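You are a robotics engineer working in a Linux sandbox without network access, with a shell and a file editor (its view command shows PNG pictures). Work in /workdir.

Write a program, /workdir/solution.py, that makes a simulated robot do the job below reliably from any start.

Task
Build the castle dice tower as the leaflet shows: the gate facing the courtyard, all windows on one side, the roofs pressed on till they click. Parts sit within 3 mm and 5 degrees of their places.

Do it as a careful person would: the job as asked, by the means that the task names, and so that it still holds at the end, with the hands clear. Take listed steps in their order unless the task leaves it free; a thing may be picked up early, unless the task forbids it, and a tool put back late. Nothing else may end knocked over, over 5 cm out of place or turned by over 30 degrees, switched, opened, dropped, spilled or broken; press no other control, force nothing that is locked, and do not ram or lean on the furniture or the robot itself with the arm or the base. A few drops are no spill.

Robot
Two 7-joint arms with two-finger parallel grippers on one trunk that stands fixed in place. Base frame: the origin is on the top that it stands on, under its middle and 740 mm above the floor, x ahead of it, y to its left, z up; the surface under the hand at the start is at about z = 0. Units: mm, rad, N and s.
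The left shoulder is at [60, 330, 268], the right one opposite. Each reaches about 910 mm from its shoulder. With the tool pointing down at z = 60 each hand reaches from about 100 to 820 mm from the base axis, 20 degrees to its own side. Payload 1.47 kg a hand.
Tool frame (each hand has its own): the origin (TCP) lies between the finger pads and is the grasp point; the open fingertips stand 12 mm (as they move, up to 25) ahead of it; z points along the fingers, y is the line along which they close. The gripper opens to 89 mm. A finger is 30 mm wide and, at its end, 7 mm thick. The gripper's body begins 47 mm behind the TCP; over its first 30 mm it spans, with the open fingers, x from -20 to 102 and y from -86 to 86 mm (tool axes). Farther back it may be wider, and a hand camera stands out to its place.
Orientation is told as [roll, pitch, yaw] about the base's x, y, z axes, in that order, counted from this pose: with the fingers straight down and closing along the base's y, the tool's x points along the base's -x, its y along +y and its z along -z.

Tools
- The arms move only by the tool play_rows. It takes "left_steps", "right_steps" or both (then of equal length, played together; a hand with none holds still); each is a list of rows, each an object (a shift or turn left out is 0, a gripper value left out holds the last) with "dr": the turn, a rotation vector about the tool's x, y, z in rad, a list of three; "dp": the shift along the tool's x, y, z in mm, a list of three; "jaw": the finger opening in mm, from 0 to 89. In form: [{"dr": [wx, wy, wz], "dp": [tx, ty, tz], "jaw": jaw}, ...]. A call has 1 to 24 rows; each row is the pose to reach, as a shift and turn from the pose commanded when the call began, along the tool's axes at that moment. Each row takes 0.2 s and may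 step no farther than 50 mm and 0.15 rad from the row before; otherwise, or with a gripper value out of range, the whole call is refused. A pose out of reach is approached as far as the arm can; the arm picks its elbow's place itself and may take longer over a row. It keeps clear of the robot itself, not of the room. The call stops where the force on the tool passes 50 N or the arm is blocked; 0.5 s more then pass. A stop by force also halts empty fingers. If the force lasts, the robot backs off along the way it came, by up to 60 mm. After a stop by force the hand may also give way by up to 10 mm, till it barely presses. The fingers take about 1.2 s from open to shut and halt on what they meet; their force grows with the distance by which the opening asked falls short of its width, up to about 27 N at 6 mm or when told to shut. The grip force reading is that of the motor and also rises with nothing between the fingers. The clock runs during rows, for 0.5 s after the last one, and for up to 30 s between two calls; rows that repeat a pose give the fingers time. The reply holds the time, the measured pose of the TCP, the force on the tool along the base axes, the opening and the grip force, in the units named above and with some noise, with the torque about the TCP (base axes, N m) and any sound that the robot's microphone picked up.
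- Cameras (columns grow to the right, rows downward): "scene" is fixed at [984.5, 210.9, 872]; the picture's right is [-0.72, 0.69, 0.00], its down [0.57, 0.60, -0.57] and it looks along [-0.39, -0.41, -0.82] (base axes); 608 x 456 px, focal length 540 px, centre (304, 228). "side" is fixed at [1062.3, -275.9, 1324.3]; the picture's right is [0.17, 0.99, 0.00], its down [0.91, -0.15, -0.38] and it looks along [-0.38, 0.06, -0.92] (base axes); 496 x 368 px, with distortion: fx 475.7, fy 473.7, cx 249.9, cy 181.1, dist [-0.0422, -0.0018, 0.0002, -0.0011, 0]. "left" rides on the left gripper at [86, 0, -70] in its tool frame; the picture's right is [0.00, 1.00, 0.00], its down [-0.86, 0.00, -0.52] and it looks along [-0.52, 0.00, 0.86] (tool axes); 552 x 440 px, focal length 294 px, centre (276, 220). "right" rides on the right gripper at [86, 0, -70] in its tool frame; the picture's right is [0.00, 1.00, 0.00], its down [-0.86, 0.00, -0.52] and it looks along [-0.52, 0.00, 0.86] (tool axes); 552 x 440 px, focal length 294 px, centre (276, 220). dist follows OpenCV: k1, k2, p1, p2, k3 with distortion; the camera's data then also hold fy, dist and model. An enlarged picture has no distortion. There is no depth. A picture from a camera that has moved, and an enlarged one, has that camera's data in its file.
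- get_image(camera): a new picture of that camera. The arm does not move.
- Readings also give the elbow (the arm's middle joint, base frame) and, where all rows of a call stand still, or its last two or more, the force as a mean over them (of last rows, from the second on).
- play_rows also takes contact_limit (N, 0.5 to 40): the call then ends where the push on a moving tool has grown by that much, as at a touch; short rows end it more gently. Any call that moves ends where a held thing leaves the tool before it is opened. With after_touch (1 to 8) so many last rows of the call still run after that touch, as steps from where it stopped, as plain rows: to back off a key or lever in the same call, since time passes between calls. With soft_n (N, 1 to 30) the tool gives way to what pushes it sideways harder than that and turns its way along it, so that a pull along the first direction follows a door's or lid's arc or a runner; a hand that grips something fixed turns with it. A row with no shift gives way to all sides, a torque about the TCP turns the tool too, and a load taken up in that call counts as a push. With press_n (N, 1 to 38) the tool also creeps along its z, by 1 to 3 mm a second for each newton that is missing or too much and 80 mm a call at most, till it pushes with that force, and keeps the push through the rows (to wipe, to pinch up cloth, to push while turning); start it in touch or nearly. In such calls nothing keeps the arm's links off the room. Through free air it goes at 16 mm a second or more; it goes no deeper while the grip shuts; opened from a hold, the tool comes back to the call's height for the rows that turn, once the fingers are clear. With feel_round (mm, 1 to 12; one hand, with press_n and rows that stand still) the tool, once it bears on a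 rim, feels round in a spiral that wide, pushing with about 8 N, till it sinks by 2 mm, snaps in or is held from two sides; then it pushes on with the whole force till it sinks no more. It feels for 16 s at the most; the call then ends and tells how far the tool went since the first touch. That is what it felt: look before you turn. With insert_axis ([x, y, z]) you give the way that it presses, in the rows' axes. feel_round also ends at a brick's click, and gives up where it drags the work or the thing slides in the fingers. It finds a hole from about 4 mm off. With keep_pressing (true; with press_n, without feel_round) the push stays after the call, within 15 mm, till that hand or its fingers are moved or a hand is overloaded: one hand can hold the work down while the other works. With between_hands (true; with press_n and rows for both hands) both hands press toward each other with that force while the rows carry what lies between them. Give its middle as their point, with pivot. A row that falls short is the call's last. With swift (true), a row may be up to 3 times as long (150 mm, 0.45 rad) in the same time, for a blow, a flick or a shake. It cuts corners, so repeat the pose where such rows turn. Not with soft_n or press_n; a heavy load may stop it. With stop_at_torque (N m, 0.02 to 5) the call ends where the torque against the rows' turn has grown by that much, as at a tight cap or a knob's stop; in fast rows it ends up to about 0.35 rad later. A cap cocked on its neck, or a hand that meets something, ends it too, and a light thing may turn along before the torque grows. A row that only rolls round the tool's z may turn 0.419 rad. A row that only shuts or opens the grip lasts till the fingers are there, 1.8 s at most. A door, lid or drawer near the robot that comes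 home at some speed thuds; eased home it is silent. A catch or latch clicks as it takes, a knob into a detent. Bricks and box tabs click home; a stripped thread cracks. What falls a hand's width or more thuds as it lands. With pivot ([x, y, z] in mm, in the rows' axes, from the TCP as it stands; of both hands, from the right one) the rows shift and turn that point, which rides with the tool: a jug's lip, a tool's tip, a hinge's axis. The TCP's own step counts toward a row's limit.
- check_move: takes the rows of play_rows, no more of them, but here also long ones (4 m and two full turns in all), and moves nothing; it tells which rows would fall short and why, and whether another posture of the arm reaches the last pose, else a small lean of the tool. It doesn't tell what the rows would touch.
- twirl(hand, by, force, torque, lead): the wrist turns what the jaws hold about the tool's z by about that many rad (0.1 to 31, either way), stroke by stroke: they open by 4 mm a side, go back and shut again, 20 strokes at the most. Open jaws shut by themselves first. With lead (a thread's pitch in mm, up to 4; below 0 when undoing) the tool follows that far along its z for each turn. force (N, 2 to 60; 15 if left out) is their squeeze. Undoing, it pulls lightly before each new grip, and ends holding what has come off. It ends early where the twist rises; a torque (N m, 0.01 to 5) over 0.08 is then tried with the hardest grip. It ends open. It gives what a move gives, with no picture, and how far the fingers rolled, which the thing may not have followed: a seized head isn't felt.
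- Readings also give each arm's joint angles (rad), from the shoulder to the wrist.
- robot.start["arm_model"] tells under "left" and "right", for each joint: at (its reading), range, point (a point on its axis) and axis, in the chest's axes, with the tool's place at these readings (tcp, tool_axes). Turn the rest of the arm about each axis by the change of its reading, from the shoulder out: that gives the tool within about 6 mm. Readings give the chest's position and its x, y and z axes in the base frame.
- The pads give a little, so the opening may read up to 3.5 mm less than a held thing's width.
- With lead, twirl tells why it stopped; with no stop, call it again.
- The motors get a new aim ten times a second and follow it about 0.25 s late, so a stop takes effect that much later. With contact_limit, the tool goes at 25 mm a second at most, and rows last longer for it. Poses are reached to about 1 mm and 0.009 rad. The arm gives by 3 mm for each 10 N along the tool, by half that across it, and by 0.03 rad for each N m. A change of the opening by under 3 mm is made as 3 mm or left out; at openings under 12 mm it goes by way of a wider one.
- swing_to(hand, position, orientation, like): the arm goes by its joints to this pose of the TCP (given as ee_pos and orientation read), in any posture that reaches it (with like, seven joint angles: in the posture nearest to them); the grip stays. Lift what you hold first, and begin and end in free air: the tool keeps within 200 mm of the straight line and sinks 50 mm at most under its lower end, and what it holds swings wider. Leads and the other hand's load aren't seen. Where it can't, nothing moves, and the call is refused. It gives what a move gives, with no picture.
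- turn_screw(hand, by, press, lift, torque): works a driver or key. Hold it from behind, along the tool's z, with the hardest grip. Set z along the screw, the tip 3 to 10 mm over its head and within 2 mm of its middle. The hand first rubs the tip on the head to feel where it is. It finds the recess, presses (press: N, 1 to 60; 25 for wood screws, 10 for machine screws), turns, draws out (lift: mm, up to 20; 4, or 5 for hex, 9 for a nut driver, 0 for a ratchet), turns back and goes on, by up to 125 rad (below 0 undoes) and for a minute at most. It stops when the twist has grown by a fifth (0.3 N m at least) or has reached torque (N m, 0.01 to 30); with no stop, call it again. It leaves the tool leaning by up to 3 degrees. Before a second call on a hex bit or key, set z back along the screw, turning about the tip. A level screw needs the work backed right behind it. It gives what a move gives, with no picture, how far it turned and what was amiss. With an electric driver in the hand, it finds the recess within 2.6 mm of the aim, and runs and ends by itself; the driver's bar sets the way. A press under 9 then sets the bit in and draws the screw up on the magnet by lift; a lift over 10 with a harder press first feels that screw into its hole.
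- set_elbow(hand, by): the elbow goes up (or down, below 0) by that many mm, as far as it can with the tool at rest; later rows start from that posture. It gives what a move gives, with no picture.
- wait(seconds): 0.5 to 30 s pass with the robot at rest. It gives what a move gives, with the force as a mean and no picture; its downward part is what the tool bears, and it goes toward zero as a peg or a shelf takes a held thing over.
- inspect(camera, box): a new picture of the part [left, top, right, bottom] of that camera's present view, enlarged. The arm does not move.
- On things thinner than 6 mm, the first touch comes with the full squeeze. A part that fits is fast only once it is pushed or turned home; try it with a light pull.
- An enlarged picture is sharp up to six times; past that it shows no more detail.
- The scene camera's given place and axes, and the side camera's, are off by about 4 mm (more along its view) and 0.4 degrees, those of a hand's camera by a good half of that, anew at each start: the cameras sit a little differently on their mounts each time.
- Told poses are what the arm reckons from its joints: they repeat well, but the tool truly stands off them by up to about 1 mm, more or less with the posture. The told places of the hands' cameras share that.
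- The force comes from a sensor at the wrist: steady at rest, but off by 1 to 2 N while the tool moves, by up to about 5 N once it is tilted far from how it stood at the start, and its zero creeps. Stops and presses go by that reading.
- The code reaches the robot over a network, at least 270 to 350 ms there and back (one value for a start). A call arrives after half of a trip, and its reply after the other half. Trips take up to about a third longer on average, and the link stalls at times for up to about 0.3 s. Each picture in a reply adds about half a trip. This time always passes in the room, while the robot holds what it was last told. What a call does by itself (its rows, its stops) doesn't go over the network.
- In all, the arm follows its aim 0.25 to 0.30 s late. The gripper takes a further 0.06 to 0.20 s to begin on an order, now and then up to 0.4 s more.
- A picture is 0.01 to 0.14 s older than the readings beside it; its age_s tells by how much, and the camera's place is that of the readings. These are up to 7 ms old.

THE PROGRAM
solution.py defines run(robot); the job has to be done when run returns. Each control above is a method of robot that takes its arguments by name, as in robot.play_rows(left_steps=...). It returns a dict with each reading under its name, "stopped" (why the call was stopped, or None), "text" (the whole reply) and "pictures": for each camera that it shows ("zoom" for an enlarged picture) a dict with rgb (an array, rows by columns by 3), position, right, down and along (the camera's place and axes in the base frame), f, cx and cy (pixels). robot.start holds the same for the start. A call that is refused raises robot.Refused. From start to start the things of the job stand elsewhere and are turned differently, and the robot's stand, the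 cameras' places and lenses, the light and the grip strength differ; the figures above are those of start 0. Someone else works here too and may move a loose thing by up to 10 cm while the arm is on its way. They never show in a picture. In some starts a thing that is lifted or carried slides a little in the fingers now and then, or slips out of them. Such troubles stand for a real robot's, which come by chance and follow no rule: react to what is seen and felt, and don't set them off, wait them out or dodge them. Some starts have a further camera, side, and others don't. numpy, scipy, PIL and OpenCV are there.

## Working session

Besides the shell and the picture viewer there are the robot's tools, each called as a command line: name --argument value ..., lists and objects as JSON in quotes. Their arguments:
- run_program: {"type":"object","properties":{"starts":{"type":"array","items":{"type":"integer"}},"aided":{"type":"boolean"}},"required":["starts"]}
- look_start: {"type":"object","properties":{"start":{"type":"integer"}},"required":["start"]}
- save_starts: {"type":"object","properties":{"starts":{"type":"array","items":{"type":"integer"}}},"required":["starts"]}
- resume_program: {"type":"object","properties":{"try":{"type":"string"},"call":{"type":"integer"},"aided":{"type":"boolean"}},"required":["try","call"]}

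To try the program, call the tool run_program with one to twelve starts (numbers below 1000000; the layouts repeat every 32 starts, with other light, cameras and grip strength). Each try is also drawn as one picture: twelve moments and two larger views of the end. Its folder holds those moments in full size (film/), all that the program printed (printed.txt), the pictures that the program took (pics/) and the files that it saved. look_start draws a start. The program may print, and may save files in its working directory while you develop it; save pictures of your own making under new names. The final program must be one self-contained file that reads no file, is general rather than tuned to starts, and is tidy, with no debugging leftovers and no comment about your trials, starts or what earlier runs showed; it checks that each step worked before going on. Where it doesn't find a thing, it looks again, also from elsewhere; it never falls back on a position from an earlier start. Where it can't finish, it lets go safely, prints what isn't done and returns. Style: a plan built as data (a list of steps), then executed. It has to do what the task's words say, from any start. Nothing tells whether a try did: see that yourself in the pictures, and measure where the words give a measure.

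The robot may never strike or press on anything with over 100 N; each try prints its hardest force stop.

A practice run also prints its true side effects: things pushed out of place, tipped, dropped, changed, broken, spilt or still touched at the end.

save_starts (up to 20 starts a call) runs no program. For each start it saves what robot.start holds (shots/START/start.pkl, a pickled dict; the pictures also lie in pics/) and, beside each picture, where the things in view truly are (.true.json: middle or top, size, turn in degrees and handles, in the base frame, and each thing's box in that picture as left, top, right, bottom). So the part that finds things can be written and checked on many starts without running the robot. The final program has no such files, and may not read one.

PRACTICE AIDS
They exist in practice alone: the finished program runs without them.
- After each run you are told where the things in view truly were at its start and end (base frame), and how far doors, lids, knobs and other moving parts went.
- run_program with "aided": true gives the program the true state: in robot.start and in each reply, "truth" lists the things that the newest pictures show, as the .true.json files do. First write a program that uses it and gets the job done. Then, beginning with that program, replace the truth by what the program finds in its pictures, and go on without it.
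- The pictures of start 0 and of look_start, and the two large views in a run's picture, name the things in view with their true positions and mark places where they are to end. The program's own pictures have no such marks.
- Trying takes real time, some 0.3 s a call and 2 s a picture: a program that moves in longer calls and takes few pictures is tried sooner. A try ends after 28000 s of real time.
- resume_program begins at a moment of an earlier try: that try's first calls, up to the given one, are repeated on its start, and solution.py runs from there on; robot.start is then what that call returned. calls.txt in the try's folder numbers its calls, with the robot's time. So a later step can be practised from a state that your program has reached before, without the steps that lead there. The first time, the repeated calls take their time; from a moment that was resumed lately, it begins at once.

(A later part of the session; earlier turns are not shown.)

```bash
cd /workdir; cat src/f_table.py; cat dev/sum.py
```

```text
# ------------------------------------------------------------------ what is on the table

GROUNDS = {"courtyard": COURT_TOP, "orange tray": TRAY_FLOOR, "white tray": TRAY_FLOOR}
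OVERVIEW = 285.0  # the tool's height for a look over the table
FAINT, DOUBTFUL, SEEN, GOOD, CERTAIN = 0.33, 0.45, 0.62, 0.72, 0.88  # qualities of a fit


@dataclass(eq=False)
class Thing:
    kind: str
    home: str  # the ground on which to look for it first
    pose: np.ndarray = None  # where it was last seen
    known: bool = False  # whether it is still taken to be there
    seat: np.ndarray = None  # its place in the courtyard's frame, once it is built in
    berth: np.ndarray = None  # where it was first seen
    missed: bool = False  # whether camera or fingers failed at it as it lies
    pushed: tuple = ()  # the directions in which it was pushed without moving
    clicked: bool = False

    @property
    def shape(self):
        return SHAPES[self.kind]

    @property
    def middle(self):
        return apply(self.pose, self.shape.middle)

    @property
    def fallen(self):
        """Whether it is a part with corners that no longer stands."""
        return bool(self.shape.turns) and lean(self.pose) > 0.2

    @property
    def flat(self):
        """Whether it is a thin part that lies on its face."""
        return bool(self.shape.nips) and abs(self.pose[2, 1]) > 0.75


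class Table:
    """Keeps track of the things on the table and moves the arms among them."""

    def __init__(self, robot, things):
        self.robot, self.things = robot, things
        readings = dict(robot.start)
        self.arms = [Arm(robot, side, readings) for side in ("left", "right")]
        self.arms[0].twin, self.arms[1].twin = self.arms[1].parked_bulk(), self.arms[0].parked_bulk()
        self.stand = stand_shape(), np.eye(4)
        self.leaflet = headroom_shape(), np.eye(4)
        self.scene = View(robot.start["pictures"]["scene"])
        self.courtyard = self.all("courtyard")[0]
        self.courtyard.seat = np.eye(4)

    def all(self, kind):
        return [thing for thing in self.things if thing.kind == kind]

    def known(self, *but):
        return [thing for thing in self.things if thing.known and thing not in but]

    def built(self):
        return [thing for thing in self.things if thing.seat is not None and thing is not self.courtyard]

    def solids(self, *but):
        holders = [(thing.shape.holder, thing.berth) for thing in self.things
                   if thing.shape.holder and thing.berth is not None and lean(thing.berth) < 0.2]
        return [(thing.shape, thing.pose) for thing in self.known(*but)] + holders + [self.stand, self.leaflet]

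    def occluders(self, arm, *but):
        return self.solids(*but) + [(fingers_shape(round(arm.opening)), arm.tool)]

    def ground(self, point):
        """The level of what a loose part would stand on at the point."""
        for thing in self.known():
            if thing.kind in GROUNDS and (np.abs(apply(inv(thing.pose), point)) < thing.shape.corners.max(0))[:2].all():
                return GROUNDS[thing.kind]
        return 0.0

    def afloat(self, shape, pose):
        """A measured pose, raised if it lies a little in the ground."""
        return max(pose, shape.stood(pose, self.ground(apply(pose, shape.middle))), key=lambda pose: pose[2, 3])

    def relocate(self, thing, pose):
        """Notes where a thing is; what is built on the courtyard goes with it, and a tray's holders with the tray."""
        tray = thing.kind in GROUNDS and thing is not self.courtyard
        pose = levelled(pose) if tray else pose
        if thing.pose is None:
            thing.berth = pose
        elif thing is self.courtyard:
            for part in self.built():
                part.pose = pose @ inv(thing.pose) @ part.pose
        elif tray:
            pose = min(pose, pose @ frame(yaw=np.pi), key=partial(angle_between, thing.pose))
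            for part in self.things:
                if part.home == thing.kind and part.berth is not None:
                    part.berth = pose @ inv(thing.pose) @ part.berth
        thing.pose, thing.known = pose, True

    # ---- getting about

    def park(self, *but):
        for arm in self.arms:
            if not (arm in but or arm.resting or self.move(arm, arm.rest)):
                raise Trouble(f"the {arm.side} arm cannot get out of the way")

    def travel(self, arm, goal):
        """Parks the other arm and moves this one to the goal, if need be by way of its own resting place."""
        self.park(arm)
        if not (self.move(arm, goal) or (self.move(arm, arm.rest) and self.move(arm, goal))):
            arm.goal = goal
            raise Trouble(f"the {arm.side} arm finds no clear way")

    def move(self, arm, goal):
        """Takes the hand to the goal by a clear way; tells whether there was one."""
        arm.goal = goal
        if norm(arm.tool[:3, 3] - goal[:3, 3]) > 15 or angle_between(arm.tool, goal) > 0.15:
            busy = [other.bulk(other.joints, other.opening) for other in self.arms if not (other is arm or other.resting)]
            rise, postures = next(routes(arm, goal, self.solids(arm.load) + busy), (0, None))
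            if not postures:
                return False
            if rise:
                arm.glide(shifted(arm.tool, rise * UP))
            for joints in postures:
                arm.swing(joints)
        if norm(arm.tool[:3, 3] - goal[:3, 3]) > 4 or angle_between(arm.tool, goal) > 0.03:
            arm.glide(goal)
        return True

    def hover_over(self, point):
        """Brings a hand high above the point, with its camera looking down on it; gives that arm, or None."""
        options, ring = [], Shape.circle(*point[:2], 45, 55, 12)
        for arm in [arm for arm in self.arms if arm.load] or self.arms:
            outward = np.arctan2(*(point - arm.chain.points[0])[1::-1])
            turns, tilts = np.array(list(product(np.arange(-90, 91, 30) * DEG, (0, 0.25, 0.5)))).T
            tools = np.array([frame((*point[:2], 0), outward, -tilt) @ frame(OVERVIEW * UP, np.pi + turn) @ DOWN
                              for turn, tilt in zip(turns, tilts)]) @ frame((0.2 * OVERVIEW, 0, 0))
            solids = self.solids(arm.load)
            shown = np.array([unhidden(ring, eye, solids).mean() for eye in (tools @ arm.mount)[:, :3, 3]])
            costs = posture_costs(arm, tools, 89, solids, least=20) + np.abs(turns) + 4 * tilts + 6 * (1 - shown)
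            options.append((costs.min() + norm(point - arm.tool[:3, 3]) / 300, tools[costs.argmin()], arm))
        cost, tool, arm = min(options, key=lambda option: option[0])
        if not np.isfinite(cost):
            return None
        self.travel(arm, tool)
        if not arm.load and arm.opening < 80:
            arm.jaw(89)
        return arm

    # ---- finding things

    def candidates(self, view, thing, others):
        """Where the thing may be in the view, in any of the ways it can lie; the likeliest first."""
        ground = (lambda point: 0.0) if thing.kind in GROUNDS else self.ground
        shape, missing = thing.shape, [other for other in self.all(thing.kind) if not other.known]
        found = [result for rest in shape.rests for result in search(view, shape, rest, ground, others, 5 + 3 * len(missing))]
        found += [lock_on(view, shape, other.berth, 4, others) for other in missing
                  if other.berth is not None and view.inside(view.project(other.berth[:3, 3]))]
        return sorted(found, key=lambda result: 0.03 * lean(result.pose) - result.quality)

    def is_free(self, view, thing, pose):
        """Whether no other known part takes up that room, and none of the same look shows at that spot."""
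        shape, middle = thing.shape, apply(pose, thing.shape.middle)
        inside = apply(pose, [(solid.mean(0) + corner) / 2 for solid in shape.solids for corner in solid])
        sight_line = middle + np.outer(np.arange(-20, 21, 2), middle - view.eye) / norm(middle - view.eye)
        for other in self.known(thing):
            if thing.kind not in GROUNDS and other.kind not in GROUNDS:
                alike = other.shape.colour == shape.colour and abs(lean(other.pose) - lean(pose)) < 0.3
                gaps = [other.shape.distance(apply(inv(other.pose), points)).min() for points in (inside, sight_line)]
                if gaps[0] < -1 or (alike and gaps[1] < 2):
                    return False
        return True

    def note_sighting(self, thing, pose, view, others):
        if thing.shape.ramp is not None and lean(pose) < 0.2:
            pose = storey_turn(view, thing.shape, pose, others, thing.pose if thing.known else None)
        before = np.inf if thing.pose is None else thing.middle
        self.relocate(thing, pose)
        if thing.flat:
            thing.pose = self.bedded(thing, view, others)
        if norm((thing.middle - before)[:2]) > 10:
            thing.missed, thing.pushed = False, ()

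    def bedded(self, thing, view, others):
        """A flat part's pose, moved along the line of sight till it rests on the ground, or on a rim or holder."""
        def rested(slope_x, slope_y, rise):
            ray = middle - view.eye
            tilt = from_vector(np.r_[middle + ray * rise / ray[2], np.arctan([slope_y, -slope_x, 0])])
            return tilt @ shifted(thing.pose, -middle)

        shape, middle, ground = thing.shape, thing.middle, self.ground(thing.middle)
        points = apply(thing.pose, np.concatenate([np.linspace(a, b, 30) for a, b in shape.edges]))
        gap = points[:, 2].min() - ground
        if gap > 2:
            return thing.pose
        levels = np.arange(1, COURT_TOP + 1)
        probes = points[:, None] * (1, 1, 0) + np.outer(levels - 1.1, UP)
        beds = self.solids(*[part for part in self.things if part.kind not in GROUNDS])
        inside = np.min([bed.distance(apply(inv(pose), probes)) for bed, pose in beds], 0) < -1
        lifts = np.maximum((inside * levels).max(1), ground) - points[:, 2]
        plain = rested(0, 0, -gap)
        if lifts.max() + gap < 3:
            return plain
        plane = np.c_[(points - middle)[:, :2], np.ones(len(points))]
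        propped = rested(*linprog((0, 0, 1), -plane, -lifts, bounds=(None, None)).x)
        plain_fit, propped_fit = (lock_on(view, shape, pose, 1, others) for pose in (plain, propped))
        return propped if propped_fit.quality > plain_fit.quality - 0.05 else plain

    def close_up(self, arm, thing, pose, others):
        """An enlarged picture of where the thing should be, and its best fit in that."""
        view = arm.look(thing.shape.surroundings(pose, 20))
        result = lock_on(view, thing.shape, pose, 4, others)
        if result.quality < CERTAIN:
            rivals = [rival for rival in self.candidates(view, thing, others) if self.is_free(view, thing, rival.pose)]
            if rivals and rivals[0].quality > result.quality + 0.05:
                result = rivals[0]
        if FAINT / 2 < result.quality < GOOD:
            askew = lock_on_askew(view, thing.shape, result.pose, others)
            lowest = apply(askew.pose, thing.shape.corners)[:, 2].min() - self.ground(askew.pose[:3, 3])
            if askew.quality > max(result.quality + 0.12, GOOD) and -6 < lowest < 16 and lean(askew.pose) > 0.12:
                result = askew
        return view, result

    def take_stock(self, arm, view, kind):
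        """Notes the missing things of this kind that the view shows; a doubtful one gets a closer picture."""
        wanted = [thing for thing in self.all(kind) if not thing.known]
        doubts = 2 + len(wanted)
        others = self.occluders(arm, *self.built() * (kind in GROUNDS))
        for result in self.candidates(view, wanted[0], others):
            if not wanted or result.quality < FAINT or not self.is_free(view, wanted[0], result.pose):
                continue
            best_view = view
            if result.quality < CERTAIN and kind not in GROUNDS:
                doubts -= 1
                if doubts < 0:
                    break
                best_view, result = self.close_up(arm, wanted[0], result.pose, others)
            if result.quality > (DOUBTFUL if kind in GROUNDS else SEEN) and self.is_free(view, wanted[0], result.pose):
                self.note_sighting(wanted.pop(), result.pose, best_view, others)

    def is_gone(self, arm, view, thing):
        """Whether the thing ought to show in the view, and shows neither there nor in a closer picture."""
        shape, others = thing.shape, self.occluders(arm, thing)
        points = apply(thing.pose, shape.samples(apply(inv(thing.pose), view.eye), shape.radius / 10)[0])
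        if (view.inside(view.project(points)) & unhidden(points, view.eye, others)).mean() < 0.65:
            return False
        if lock_on(view, shape, thing.pose, 3, others).quality > SEEN:
            return False
        return lock_on(arm.look(shape.surroundings(thing.pose, 15)), shape, thing.pose, 3, others).quality < DOUBTFUL

    def overview(self, place, things):
        """Looks down on the place for whichever of the things are missing."""
        arm = self.hover_over(place)
        if arm:
            view = arm.look(Shape.circle(*place[:2], 0, 185))
            known = self.known()
            for thing in self.known(arm.load, *self.built()):
                thing.known = not self.is_gone(arm, view, thing)
            for kind in dict.fromkeys(thing.kind for thing in self.things if thing in things + known and not thing.known):
                self.take_stock(arm, view, kind)

    def seek(self, things, hints=()):
        """Looks at the hinted places, at the things' last places and ever farther round, till all are found."""
        if all(thing.known for thing in things):
            return
        places = list(hints) + [thing.middle for thing in things if thing.pose is not None and not thing.known]
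        grounds = [thing for thing in self.known() if thing.kind in GROUNDS]
        places += [ground.middle for ground in sorted(grounds, key=lambda ground: ground.kind != things[0].home)]
        places += [*Shape.circle(*places[0], 130, 4), *Shape.circle(*places[0], 320, 7)]
        for k, place in enumerate(places):
            if all(thing.known for thing in things):
                return
            if all(norm((place - earlier)[:2]) > 60 for earlier in places[:k]) and place[0] > 100:
                self.overview(place, things)
        for thing in things:
            if not thing.known:
                raise Trouble(f"the {thing.kind} cannot be found")

    def sight(self, arm, thing):
        """Measures the pose of a loose thing from close by."""
        others = self.occluders(arm, thing)
        view, result = self.close_up(arm, thing, thing.pose, others)
        if result.quality < (DOUBTFUL if thing.shape.farthest(thing.pose, result.pose) < 3 else SEEN):
            thing.known, thing.missed = False, thing.fallen
            raise Trouble(f"the {thing.kind} is not where it was")
        self.note_sighting(thing, result.pose, view, others)

    def hints(self, scene, kind):
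        """Where the scene camera suggests that a ground lies, with the mat round it."""
        def merit(result):
            border = SHAPES[kind].surroundings(result.pose, 30) * (1, 1, 0)
            return result.quality + 0.5 * scene.tinge("mat", border).mean()

        found = sorted(self.candidates(scene, self.all(kind)[0], []), key=merit, reverse=True)
        return [result.pose[:3, 3] for result in found[:4]] or [np.array([480.0, 0.0, 0.0])]

    def survey(self):
        """Finds the leaflet, the courtyard, the trays and the parts on them."""
        self.park()
        self.scene = scene = View(self.robot.get_image(camera="scene")["pictures"]["scene"])
        hints = {kind: self.hints(scene, kind) for kind in GROUNDS}
        tents = [find_tent([scene], shape, facing(hints["courtyard"][0])) for shape in LEAFLETS]
        shape, tent = max(zip(LEAFLETS, tents), key=lambda pair: pair[1].quality)
        self.leaflet = shape, tent.pose
        self.seek([self.courtyard], hints["courtyard"])
        views = [scene] + [arm.look() for arm in self.arms if not arm.resting]
        self.leaflet = shape, find_tent(views, shape, np.array([[*tent.pose[:2, 3], heading(tent.pose)]])).pose
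        for kind in GROUNDS:
            self.seek([thing for thing in self.things if thing.home == kind], hints[kind][:1])

    def free_spots(self, thing, spots, solids):
        """A few of the spots that have room for the part, roomy and handy ones first."""
        room = np.min([other.distance(apply(inv(pose), spots + 4 * UP)) for other, pose in solids], 0)
        detour = norm(spots - self.courtyard.middle, axis=1) + 0.3 * norm(spots - thing.middle, axis=1)
        best = []
        for k in np.argsort(detour - 4 * np.minimum(room, thing.shape.radius + 50)):
            if room[k] > min(thing.shape.radius, 30) and all(norm(spots[k] - spot) > 55 for spot in best):
                best.append(spots[k])
        return best[:7]

    def free_places(self, thing, rests):
        """Poses in which a part can be set down, lying in one of these ways: on a tray, a fallen part also on the mat."""
        shape = thing.shape
        trays = [tray for tray in self.known(self.courtyard) if tray.kind in GROUNDS]
        grid = product(*[np.linspace(-1, 1, 20) * (half - min(shape.radius, 30)) for half in (128, 115)], (TRAY_FLOOR,))
        grid = np.array(list(grid))
        spots = self.free_spots(thing, np.concatenate([apply(tray.pose, grid) for tray in trays]), self.solids(thing, *trays))
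        if apart(thing.pose, thing.berth) > 10 or angle_between(thing.pose, thing.berth) > 0.5:
            grid = np.array(list(product(range(300, 700, 15), range(-500, 500, 15), (0,))))
            patch = np.concatenate([Shape.circle(0, 0, 0, share * shape.radius + 10) for share in (0.3, 1)])
            bare = self.scene.tinge("mat", grid[:, None] + patch).mean(1) > 0.7
            spots += self.free_spots(thing, grid[bare], self.solids(thing))
        poses = [frame(yaw=yaw) @ shifted(rest, -apply(rest, shape.middle))
                 for yaw, rest in product(np.arange(0, 360, 30) * DEG, rests)]
        places = np.reshape([shape.stood(shifted(pose, spot), spot[2]) for spot, pose in product(spots, poses)], (-1, 4, 4))
        footprints = carried(places, np.c_[shape.wires, np.full(len(shape.wires), 6)])
        footprints[..., 2] = TRAY_FLOOR + 6
        return list(places[clearance(footprints, self.solids(thing)) > 0])
"""compact summary of a run: one line a part"""
import sys,re
for run in sys.argv[1:]:
    print('#####',run); cur=''
    last=''
    for l in open(f'/workdir/runs/{run}/dev.txt'):
        l=l.rstrip(); t=l.split()
        if not t: continue
        m=re.match(r'\s+#(\d+) t(\d+)',l)
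        if m: last=f'#{m[1]}'
        if l.startswith('=='):
            print(cur); cur=last+' '+re.sub(r' w[\d.]+ from.*','',l[3:]).replace('  ',' ').replace('tilt ','')+':'
        elif not l.startswith(' '): cur+=f' !!{last} '+l
        elif m and 'heard' in l: cur+=' ['+re.search(r"heard: ([^']*)",l)[1]+']'
        elif t[0].startswith('#') and t[1]=='look': cur+=f' L{t[2]}' if t[3] in('sight','overview') else ''
        elif t[0] in('sight','follow','confirm','measure_load'):
            q=re.search(r'q(\d\.\d+)',l)[1]; d=[float(x) for x in re.search(r'd\[(.*?)\]',l)[1].split()]; n=sum(x*x for x in d)**.5
            cur+=' '+t[0][0]+q.lstrip('0')+(f'({n:.1f})' if n>2 else '')
        elif t[0]=='in': cur+=' <'+('ok' if 'True' in l else 'MISS')+' '+re.search(r'd\[(.*?)\]',l)[1].split()[2]+'>'
        elif 'REFUSED' in l: cur+=' R'
    print(cur,last)
```

View /workdir/runs/030_start110/film.png

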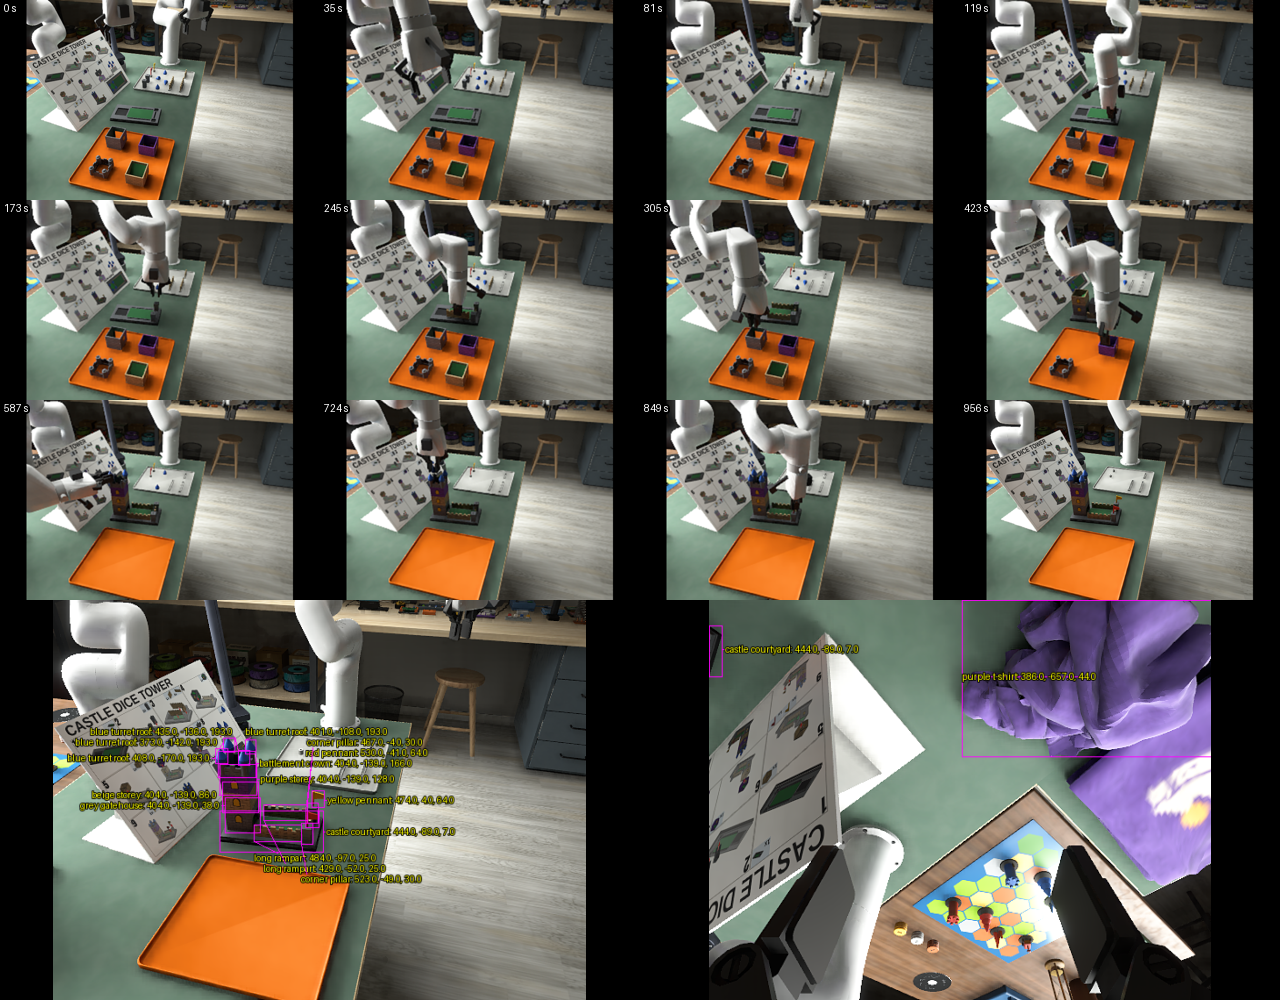

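```bash
cd /workdir; python dev/sum.py 030_start107 030_start110 030_start51 030_start101 | cut -c1-260; ls runs/030_start110 runs/030_start110/pics | tail -8
```

```text
##### 030_start107
 L0 L2 L4
#14 pillar right c0.3 0>0: L16 s.90 m.76 f1.00 <ok -6.18> f.96 c.88
#46 pillar right c0.0 0>0: L19 s.85 m.78 f1.00 <ok -6.52> f.95 c.89
#66 short rampart left c1.3 15>15: L22 s.85 m.68 f.97 <ok -6.49> f.93 c.76
#89 long rampart left c0.2 0>0: L25 s.90 m.67 f.92 <ok -6.12> f.96 c.88
#111 long rampart left c1.7 30>30: L28 s.86 m.48(2.5) f.75 <MISS 4.86> m.44 f.83(2.9) <MISS 20.6> m.62(2.6) f.76 <MISS 21.18> m.51 f.77 <MISS 18.96> !!#149 fetch: the long rampart does not go into its place R R m.42 f.95
#163 long rampart right c0.0 0>0: L35 s.94(18.7)
#167 long rampart right c0.0 0>0: L36 s.95 m.85 f.94 <ok -6.59> f.93 c.97
#188 gatehouse right c0.2 0>0: L39 s1.00 m.86 f1.00 <ok -6.42> f.92 c.93
#210 beige storey right c0.2 0>0: L42 s.99 m.86 f.96 <ok -5.85> f.93 c.99
#231 purple storey right c0.2 0>0: L45 s1.00 m.83 f1.00 <ok -5.86> f.98 c.97
#252 crown right c0.0 0>0: L48 s.94 m.87 f.99 <ok -6.32> f.94 c.93
#272 roof left c4.6 49>67: L51 s.84 m.66 f.80 m.60 f.75 <ok -4.18> f.70 c.83
#295 roof left c3.9 34>82: L55 s.81 m.78 f.83 m.75 f.82 <ok -4.47> f.76 c.86
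#319 roof left c1.0 7>7: L59 s.76 m.62 f.79 m.61 f.76 <ok -4.03> f.89 c.74
#341 roof right c0.5 0>0: L63 s.86 m.63 f.93 m.64 f.90 <ok -4.17> f.89 c.79 [snap] [snap] [snap] [snap]
#395 red pennant right c0.4 3>0: L67 s.74(2.6) m.62 f.90 m.57 f.89 <ok -15.78> f.87 c.83
#419 yellow pennant right c0.4 3>0: L71 s.71(2.8) s.78 m.64 f.89 m.64 f.90 <ok -14.09> f.89 c.77 f.89 !!#449 The castle is built. !!#449 peak MB 375 cpu 124 #449
##### 030_start110
 L0 L2 L5
#14 pillar left c0.1 0>0: L15 s.86 m.61 f1.00 <ok -6.16> f.97 c.85
#44 pillar right c0.3 0>0: L18 s.89 m.75 f1.00 <ok -6.11> f.97 c.82
#66 short rampart right c0.3 8>8: L21 s.80 m.73 f1.00 <ok -6.89> f.97 c.86
#89 long rampart right c0.0 0>0: L24 s.88(2.0) m.80 f1.00 <ok -6.37> f.98 c.98
#111 long rampart right c0.2 0>0: L27 s.86 m.78 f.97 <ok -6.42> f.95 c.96
#132 gatehouse right c0.0 0>0: L30 s.95
#135 gatehouse right c0.0 0>0: L31 s1.00 m.93 f.90 <ok -5.98> f.79 c.93
#155 beige storey right c0.6 15>15: L34 s1.00 m.85 f.91 <MISS -0.64> m.44 f.91 <ok -6.04> f.98 c.98
#189 purple storey right c0.0 0>0: L38 s1.00 m.93 f.99 <ok -6.53> f.96 c1.00
#208 crown right c0.1 0>0: L41 s.94 m.82 f1.00 <ok -6.34> f.87 c.90
#228 roof right c3.7 35>82: L44 s.86(4.4) m.71 f.86 m.71 f.92 <ok -4.64> f.71 c.61
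#252 roof right c4.6 27>90: L48 s.92(2.8) m.74 f.88 m.74 f.93 <ok -4.51> f.85 c.75
#277 roof right c1.2 7>7: R R R R !!#283 fetch: it found no way there; nothing moved f.82
#285 roof right c1.5 8>8: L53 s.80(2.3) m.53 f.80 m.57 f.87 <MISS 1.7> m.46 f.87 <ok -4.31> f.85 c.79
#317 roof right c0.2 0>0: L58 s.84 m.67 f.78 m.73 f.71 <MISS -0.19> m.71 f.71 <MISS -0.13> m.76 f.74 <ok -4.3> f.71 c.92 [snap] [snap] [snap] [snap]
#385 red pennant right c1.3 3>0: L64 s.79 m.54 f.88 m.55 f.80 <ok -13.81> f.79 c.73
#405 turn -30.3 right c0.8 by -30 0: f.71 c.74 f.78 c.68
#417 yellow pennant right c2.5 20>23: L70 s.79(2.6) m.38 f.74 m.38 f.69 <ok -14.83> f.75 c.69
#437 turn 59.4 right c0.8 by 59 0: f.68 c.74 f.73 c.71 f.80 !!#457 The castle is built. !!#457 peak MB 477 cpu 125 #457
##### 030_start51
 L0 L2 L4
#15 pillar right c0.3 0>0: L10 s.93 m.74 f1.00 <ok -6.2> f.94 c.83
#43 pillar right c0.0 0>0: L13 s.85 m.54 f.98 <ok -6.99> f.92 c.83
#65 short rampart right c0.3 7>8: L16 s.97(2.5) m.67 f.99 <ok -5.17> f.96 c.97
#88 long rampart right c0.0 0>0: L19 s.98 m.78 f.99 <ok -6.47> f.98 c.98
#110 long rampart right c0.3 0>0: L22 s.94 m.76 f.84 <ok -5.51> f.89 c.98
#130 gatehouse right c0.0 0>0: L25 s.99
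#133 gatehouse right c0.0 0>0: L26 s1.00 m.82 f1.00 <ok -5.99> f.95 c.88
#154 beige storey right c0.3 7>8: L29 s.98 m.42 f.96 <MISS 5.44> m.48 f.91 <ok -6.35> f.91 c.97
#182 purple storey right c0.0 0>0: L33 s1.00 !!#192 fetch: the fingers did not get hold of the purple storey f.91 L35
#197 purple storey right c0.3 7>8: L36 s1.00 m.85 f1.00 <ok -5.97> f1.00 c1.00
#217 crown right c0.0 0>0: L39 s.94 m.84 f.99 <ok -6.69> f.87 c.89
#238 roof right c4.1 20>98: L42 s.86(3.1) m.67 f.87 m.62 f.87 <ok -4.95> f.93 c.88
#263 roof left c4.1 34>82: L46 s.86(4.2) m.77 f.88 m.67 f.92 <MISS -0.72> m.64 f.92 <MISS -0.31> m.63 f.93 <ok -4.05> f.89 c.86
#300 roof right c1.3 7>7: L52 s.80 m.58 f.92 m.59 f.85 <MISS -1.01> m.58 f.86 <ok -3.73> f.93 c.86
#332 roof right c0.2 0>0: L57 s.88 m.53 f.80 m.57 f.90 <MISS 0.74> m.61 f.92 <ok -3.93> f.89 c.88 [snap] [snap] [snap] [snap]
#390 red pennant right c1.1 3>0: L62 s.78 m.57 f.80 m.63 f.78 <ok -16.1> f.77 c.79
#410 turn -29.2 left c1.1 by -29 0: f.73 c.75 f.77 c.75
#424 yellow pennant right c2.7 20>23: L68 s.77(2.0) m.73 f.75 m.69 f.73 <ok -13.89> f.70 c.82
#449 turn 60.2 left c1.4 by 60 0: f.79 c.75 f.78 c.75 f.90 !!#470 The castle is built. !!#470 peak MB 352 cpu 107 #470
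##### 030_start101
 L0 L2 L4
#15 pillar left c0.0 0>0: L10 s.89 m.74 f1.00 <ok -5.55> f.98 c.77
#41 pillar right c0.3 0>0: L13 s.92 m.70 f1.00 <ok -6.35> f.96 c.87
#64 short rampart left c0.3 0>0: L16 s.95 m.62 f.98 <ok -5.64> f.98 c.95
#88 long rampart left c0.0 0>0: L19 s.95 m.79 f.98 <ok -6.23> f.95 c.95
#109 long rampart right c1.0 8>8: L22 s.92 m.80 f.92 <ok -6.01> f.94 c.97
#133 gatehouse right c0.0 0>0: L25 s1.00 m.88 f1.00 <ok -6.17> f.99 c.96
#152 beige storey right c0.0 0>0: L28 s1.00 !!#162 fetch: the fingers did not get hold of the beige storey f.96 L30
#167 beige storey right c0.0 0>0: L31 s.96 m.31 f.93 <ok -6.05> f.94 c.98
#190 purple storey right c0.0 0>0: L34 s1.00 m.34 f.99 <ok -6.28> f.89 c.98
#210 crown right c0.0 0>0: L37 s.97 m.86 f1.00 <ok -5.88> f.96 c.90
#230 roof right c3.9 27>90: L40 s.88(4.5) m.76 f.92 m.72 f.91 <ok -4.85> f.91 c.81
#254 roof left c3.9 34>83: L44 s.78(4.0) R m.83 f.90 m.80 f.91 <MISS -0.94> m.82 f.90 <ok -3.95> f.85 c.91
#285 roof right c0.6 0>0: L49 s.82 m.68 f.92 m.60 f.85 <ok -4.22> f.94 c.91
#308 roof right c0.2 0>0: L53 s.82(2.1) m.79 f.89 m.82 f.89 <ok -4.32> f.89 c.91 [snap] [snap] [snap] [snap]
#366 red pennant left c0.7 3>0: L57 s.80(3.0) m.85 f.86 m.80 f.82 <ok -13.55> f.79 c.75
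#389 yellow pennant right c1.1 3>0: L61 s.81(3.4) m.67 f.85 m.66 f.87 <ok -12.91> f.81 c.82 f.98 !!#421 The castle is built. !!#421 peak MB 370 cpu 94 #421
500_zoom.json
500_zoom.png
509_zoom.json
509_zoom.png
513_zoom.json
513_zoom.png
514_zoom.json
514_zoom.png
```

```bash
cd /workdir; cat src/e_planner.py
```

```text
# ------------------------------------------------------------------ planning of grips and ways

HOVER = 55.0  # height from which a hand goes straight down to a part
RELEASE = 4.0  # how far each finger opens to let go
MEETING_HEIGHT = 250.0  # where one hand passes a part to the other
PUSHERS = [  # costs and frames of shut fingertips that push along x: with their flat, their edge or one corner
    (0.0, [frame((0, y, 0), yaw * DEG) for y, yaw in product((0, -5, 5), (90, 270))]),
    (0.4, [frame((-9, 0, 0), yaw * DEG) for yaw in (0, 180)]),
    (1.5, [frame(yaw=yaw * DEG, pitch=0.5 * side) @ frame((-16 * side, 0, 0)) for side, yaw in product((-1, 1), (90, 270))]),
]


def clearance(balls, solids):
    """For each set of balls, how far it keeps off the table and the solids, up to 30 mm."""
    centres, radii = balls[..., :3], balls[..., 3]
    gaps = np.minimum(centres[..., 2] - radii, 30.0)
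    low, high = (centres - radii[..., None]).min(1), (centres + radii[..., None]).max(1)
    for shape, pose in solids:
        corners = apply(pose, shape.corners)
        first, last = corners.min(0) - 30, corners.max(0) + 30
        sets = np.flatnonzero(((high > first) & (low < last)).all(1))
        reach = radii[sets, :, None]
        row, column = np.nonzero(((centres[sets] + reach > first) & (centres[sets] - reach < last)).all(2))
        near = sets[row], column
        if len(row):
            gaps[near] = np.minimum(gaps[near], shape.distance(apply(inv(pose), centres[near])) - radii[near])
    return gaps.min(1)


def wrists(tools):
    return tools[:, :3, 3] - 247 * tools[:, :3, 2]


def within_reason(tools):
    """Which poses of the tool have the wrist off the table and, unless high up, the fingers about level."""
    return ((np.abs(tools[:, 2, 1]) < 0.25) | (tools[:, 2, 3] > MEETING_HEIGHT)) & (wrists(tools)[:, 2] > 70)


def posture_costs(arm, tools, opening, solids, least=1.0):
    """How awkward each pose of the tool is to come straight down to; infinite where that cannot be done."""
    solids = solids + arm.twin
    costs, gaps = np.full(len(tools), np.inf), np.full(len(tools), -np.inf)
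    left = np.flatnonzero(within_reason(tools) & (norm(wrists(tools) - arm.chain.points[0], axis=1) < 730))
    if len(left):
        gaps[left] = clearance(carried(tools[left], hand_balls(opening)), solids)
        left = np.flatnonzero(gaps > least)
    if len(left):
        joints, leeway = arm.chain.solve(tools[left])
        above, leeway_above = arm.chain.solve(frame(HOVER * UP) @ tools[left])
        room = np.minimum(clearance(arm.chain.body(joints), solids), clearance(arm.chain.body(above), solids) + 10)
        for height, margin in ((20, 0), (HOVER, 2)):
            hand = carried(frame(height * UP) @ tools[left], hand_balls(opening))
            gaps[left] = np.minimum(gaps[left], clearance(hand, solids) - margin)
        strain = ramp(np.abs(joints[:, 6]), 2.0, 3.0) + ramp(joints[:, 3], 1.2, 0.7) + ramp(np.abs(joints[:, 5]), 0.6, 0.2)
        cost = 0.5 * strain + 0.5 * ramp(gaps[left], 5, 0) + ramp(room, 30, 0) + 0.1 * np.abs(joints[:, 4])
        for goal in arm.shunned:
            near = norm(tools[left, :3, 3] + HOVER * UP - goal[:3, 3], axis=1) < 35
            cost += near * ((tools[left, :3, :3] * goal[:3, :3]).sum((1, 2)) > 2.7)
        usable = (np.minimum(leeway, leeway_above) > 0.2) & (np.abs(above - joints).max(1) < 0.6)
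        costs[left] = np.where(usable & (room > 0) & (gaps[left] > least), cost, np.inf)
    return costs


@dataclass(frozen=True, eq=False)
class Grip:
    hold: np.ndarray  # the tool in the part's frame
    width: float
    slack: float  # the room for each finger as it comes down
    cost: float
    dig: float = 0.0  # how much deeper the fingertips go in the end, to the ground itself
    felt: bool = False  # whether a touch has told how deep the part sits in the fingers

    @property
    def opening(self):
        return self.width + 2 * self.slack


@lru_cache(None)
def grips(shape):
    """The ways to hold a part, the plainest first."""
    found = []
    for pinch, width, depths, offsets, cost in shape.pinches:
        for angle, flip, depth, offset, slack in product(np.arange(-120, 121, 7.5), (0, np.pi), depths, offsets, (6, 3)):
            hold = pinch @ frame(pitch=angle * DEG) @ frame(yaw=flip) @ DOWN
            hold = hold @ frame((offset, 0, depth - fingertip(width)))
            extra = abs(angle) / 30 + abs(offset) / 12 + 0.2 * (depth != depths[0]) + 0.4 * (slack < 6)
            eye = (hold @ MOUNT)[:3, 3]
            if shape.sway and eye[0] > 0:  # the flag may hide the foot of its pole from the camera
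                extra += 0.4 + 3 * shape.hides(np.array([[2.5, 0, 6]]), eye)[0]
            found.append(Grip(hold, width, slack, cost + extra))
    return sorted(found, key=lambda grip: grip.cost)


@lru_cache(None)
def nips(shape):
    """The ways to hold a flat part by its edges, the plainest first."""
    found = [Grip(nip @ frame(yaw=flip) @ DOWN @ frame((0, 0, -fingertip(width))), width, slack, cost + (slack < 5), 3.0)
             for (nip, width, cost), flip, slack in product(shape.nips, (0, np.pi), (5, 2.5))]
    return sorted(found, key=lambda grip: grip.cost)


def equal_turns(shape):
    """The turns about its z that leave a part as it was."""
    count = 1 if shape.ramp is not None else shape.turns or 24
    return [frame(yaw=2 * np.pi * k / count) for k in range(count)]


def grip_costs(arm, some, poses, solids, letting_go):
    """Posture costs for each of some grips at each pose of the part."""
    costs = np.zeros((len(some), len(poses)))
    openings = np.array([grip.width + 2 * RELEASE if letting_go else grip.opening for grip in some])
    for opening in np.unique(openings):
        holds = np.array([grip.hold for grip, wide in zip(some, openings) if wide == opening])
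        tools = (np.array(poses) @ holds[:, None]).reshape(-1, 4, 4)
        batches = [posture_costs(arm, batch, opening, solids) for batch in np.array_split(tools, len(tools) // 4000 + 1)]
        costs[openings == opening] = np.concatenate(batches).reshape(len(holds), -1)
    return costs


@dataclass
class Transfer:
    cost: float
    arm: Arm
    grip: Grip
    source: np.ndarray
    goal: int  # which of the goals
    end: np.ndarray  # that goal


def transfers(arms, some, sources, goals, solids, tolls=0.0):
    """The ways to bring a part from one of its equal poses to a goal with one of some grips."""
    some = [grip for grip in some if within_reason(sources @ grip.hold).any() and within_reason(goals @ grip.hold).any()]
    for arm in arms:
        taking = grip_costs(arm, some, sources, solids, letting_go=False)
        able = np.flatnonzero(np.isfinite(taking.min(1)))
        for k, placing in zip(able, grip_costs(arm, [some[k] for k in able], goals, solids, letting_go=True) + tolls):
            cost = some[k].cost + taking[k].min() + 0.3 * arm.resting
            for goal in np.flatnonzero(np.isfinite(placing)):
                yield Transfer(cost + placing[goal], arm, some[k], sources[taking[k].argmin()], goal, goals[goal])


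def best_transfer(arms, shape, pose, goals, solids, tolls=0.0, onward=None, holds=grips):
    """The best way to bring a part to one of the goals in one grip, or None; `tolls` are the goals' own costs.

    With `onward`, a second grip has to lead from that goal to one of these poses.
    """
    sources, goals = pose @ np.array(equal_turns(shape)), np.reshape(goals, (-1, 4, 4))
    ways, further = [], np.full(len(goals), 0.0 if onward is None else np.inf)
    best, done, every = None, 0, holds(shape)
    while done < len(every) and not (best and best.cost < every[done].cost + 0.6):
        some = every[done:done + done // 2 + 4]
        done += len(some)
        ways += transfers(arms, some, sources, goals, solids, tolls)
        if onward is not None:
            for way in transfers(arms, some, np.array(onward), goals, solids):
                further[way.goal] = min(further[way.goal], way.cost)
        best = min((way for way in ways if np.isfinite(further[way.goal])),
                   key=lambda way: way.cost + further[way.goal], default=None)
    return best


def partners(arms, shape, goals, solids):
    """The pairs of a giver and a taker in which the taker can bring the part on to one of the goals."""
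    meeting = frame((520, -120, MEETING_HEIGHT + 5))
    return [(giver, taker) for giver, taker in (arms, arms[::-1]) if best_transfer([taker], shape, meeting, goals, solids)]


def nip_costs(arms, shape, poses, solids):
    """How awkward it is to nip a flat part in each of the poses, with room left for a second hand."""
    some = [grip for grip in nips(shape) if grip.cost < 2]
    return np.min([np.full(len(poses), np.inf)]
                  + [grip_costs(arm, some, poses, solids, letting_go=False).min(0) for arm in arms], axis=0)


def best_handover(arms, shape, pose, goals, solids, tolls):
    """Two transfers for a flat part: one hand nips it and holds it upright in the air, the other takes it on."""
    spots = product((430, 520), (-120, 0, 120), (MEETING_HEIGHT + 5, MEETING_HEIGHT + 70))
    meetings = np.array([frame(spot, yaw) for spot, yaw in product(spots, np.arange(0, 360, 30) * DEG)])
    some = [grip for grip in nips(shape) if grip.cost < 2]
    firsts = list(transfers(arms, some, pose @ np.array(equal_turns(shape)), meetings, solids))
    pairs = []
    for giver, taker in partners(arms, shape, goals, solids):
        toward = taker.chain.points[0] - giver.chain.points[0]
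        ranked = sorted((first for first in firsts if first.arm is giver),
                        key=lambda first: first.cost - (first.end @ first.grip.hold)[:3, 2] @ toward / 500)
        for first in ranked[:12]:
            joints, _ = giver.chain.solve((first.end @ first.grip.hold)[None])
            obstacles = solids + [giver.bulk(joints, first.grip.width)]
            second = best_transfer([taker], shape, first.end, goals, obstacles, tolls)
            if second:
                pairs.append([first, second])
                break
    return min(pairs, key=lambda pair: pair[0].cost + pair[1].cost, default=None)


def best_turn(arms, shape, pose, angle, solids):
    """The transfer that turns a part on the spot, by the angle or as much of it as one grip allows; or None."""
    path = pose @ np.array([frame(yaw=turn) for turn in np.linspace(0, np.clip(angle, -2.6, 2.6), 14)])
    some, ways = grips(shape)[:60], []
    for arm in arms:
        for grip, costs in zip(some, grip_costs(arm, some, path, solids, letting_go=False)):
            costs = np.maximum.accumulate(costs) + np.linspace(5, 0, len(path))
            end = 1 + costs[1:].argmin()
            cost = costs[end] + grip.cost + norm(grip.hold[:2, 3]) / 5 + 0.3 * arm.resting
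            ways.append(Transfer(cost, arm, grip, pose, end, path[end]))
    return min((way for way in ways if np.isfinite(way.cost)), key=lambda way: way.cost, default=None)


def best_touch(arms, tips, solids, shift=0 * UP):
    """The arm and pose with which shut fingers best come down to one of these frames and shift from there; or None."""
    tools = np.array(tips) @ DOWN @ frame((0, 0, -fingertip(0)))
    costs = np.array([np.max([posture_costs(arm, frame(by) @ tools, 0, solids) for by in np.linspace(0, shift, 5)], 0)
                      + [arm.resting + 0.3 * angle_between(arm.tool, tool) + 10 * lean(tool @ DOWN) for tool in tools]
                      for arm in arms])
    which, how = np.unravel_index(costs.argmin(), costs.shape)
    return (arms[which], tools[how]) if np.isfinite(costs.min()) else None


def pushes(arms, shape, pose, ground, fixed, loose):
    """The ways to push a part by one of its sides, as frames for the fingertips and a shift; the roomiest end first."""
    def gaps(points, solids):
        return np.array([other.distance(apply(inv(place), points)) for other, place in solids])

    points = apply(pose, shape.wires)
    points[:, 2] = np.maximum(points[:, 2], ground + 2)
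    free = points[gaps(points, fixed).min(0) > 0]
    axis = max(pose[:3, :3].T, key=lambda axis: -abs(axis[2]))
    ways, costs = [], []
    for side, veer in product(np.arange(4) * np.pi / 2, np.arange(-16, 17, 4) * DEG):
        ahead = frame((*apply(pose, shape.middle)[:2], ground), np.arctan2(axis[1], axis[0]) + side)
        x, _, z = apply(inv(ahead), points).T
        spots = [ahead @ frame((x.min() - 10, x.min() * np.tan(veer), height)) for height in (1.7, 8)
                 if height < z[x < x.min() + 6].max() - 2]
        shoved = False
        for length in range(3, 76, 3) if spots else ():
            shift = length * (ahead @ frame(yaw=veer))[:3, 0]
            hit = gaps(free + shift, fixed + loose).min(1) < -1.2
            shoved = shoved | hit
            if hit[:len(fixed)].any():
                break
            if length % 15 == 0:
                footprint = (points + shift) * (1, 1, 0) + (ground + 1) * UP
                crowding = sum(np.mean(gaps(footprint + r * UP, fixed + loose).min(0) < r) for r in (1, 5, 10, 16))
                ways.append((spots, shift))
                costs.append(crowding + shoved.sum() + abs(veer) + 0.002 * length)
    ends = np.reshape([shifted(pose, shift) for _, shift in ways], (-1, 4, 4))
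    for solids, weight in ((fixed, 1.0), (fixed + loose, 0.3)):
        nipping = [grip_costs(arm, nips(shape), ends, solids, letting_go=False) for arm in arms]
        costs = costs + weight * np.min(nipping, axis=(0, 1), initial=4)
    ranked = sorted(product(zip(costs, ways), PUSHERS), key=lambda pair: pair[0][0] + pair[1][0])
    return [([spot @ tip for spot, tip in product(spots, tips)], shift) for (_, (spots, shift)), (_, tips) in ranked]


def routes(arm, goal, solids):
    """Clear ways to the goal, short ones first: how far to rise, and the postures to swing through."""
    balls, solids = hand_balls(round(arm.opening)), solids + arm.twin
    if arm.load:
        points = apply(inv(arm.grip.hold), arm.load.shape.wires)
        balls = np.r_[balls, np.c_[points, np.zeros(len(points))]]
    heights = np.array([0, 30, 60, 100, 150])
    lifts = np.array([frame(height * UP) for height in heights])
    starts, start_leeway = arm.chain.solve(lifts @ arm.tool, arm.joints)
    ends, end_leeway = arm.chain.solve(lifts @ goal)
    options = list(product(np.flatnonzero((start_leeway > 0.08) | (heights == 0)), np.flatnonzero(end_leeway > 0.08),
                           (0, 0.15, 0.35, 0.6)))
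    options.sort(key=lambda o: heights[o[0]] + heights[o[1]] + 500 * o[2] + 60 * bool(o[2]))
    for margin, (a, b, back) in product((14, 6, 2), options):
        between = (starts[a] + ends[b]) / 2 - back * np.array([0, 1, 0, -0.5, 0, -0.5, 0])
        stops = [starts[a]] + [between] * bool(back) + [ends[b]]
        for first, last in zip(stops, stops[1:]):
            joints = np.linspace(first, last, int(np.abs(last - first).max() / 0.06) + 3)
            tools = arm.chain.tools(joints)
            off_line = tools[:, :3, 3] - np.linspace(tools[0, :3, 3], tools[-1, :3, 3], len(tools))
            if (norm(off_line, axis=1).max() > 170 or tools[:, 2, 3].min() < tools[[0, -1], 2, 3].min() - 35
                    or clearance(carried(tools, balls), solids).min() < margin
                    or clearance(arm.chain.body(joints), solids).min() < margin - 14):
                break
        else:
            yield heights[a], stops[1:]
```

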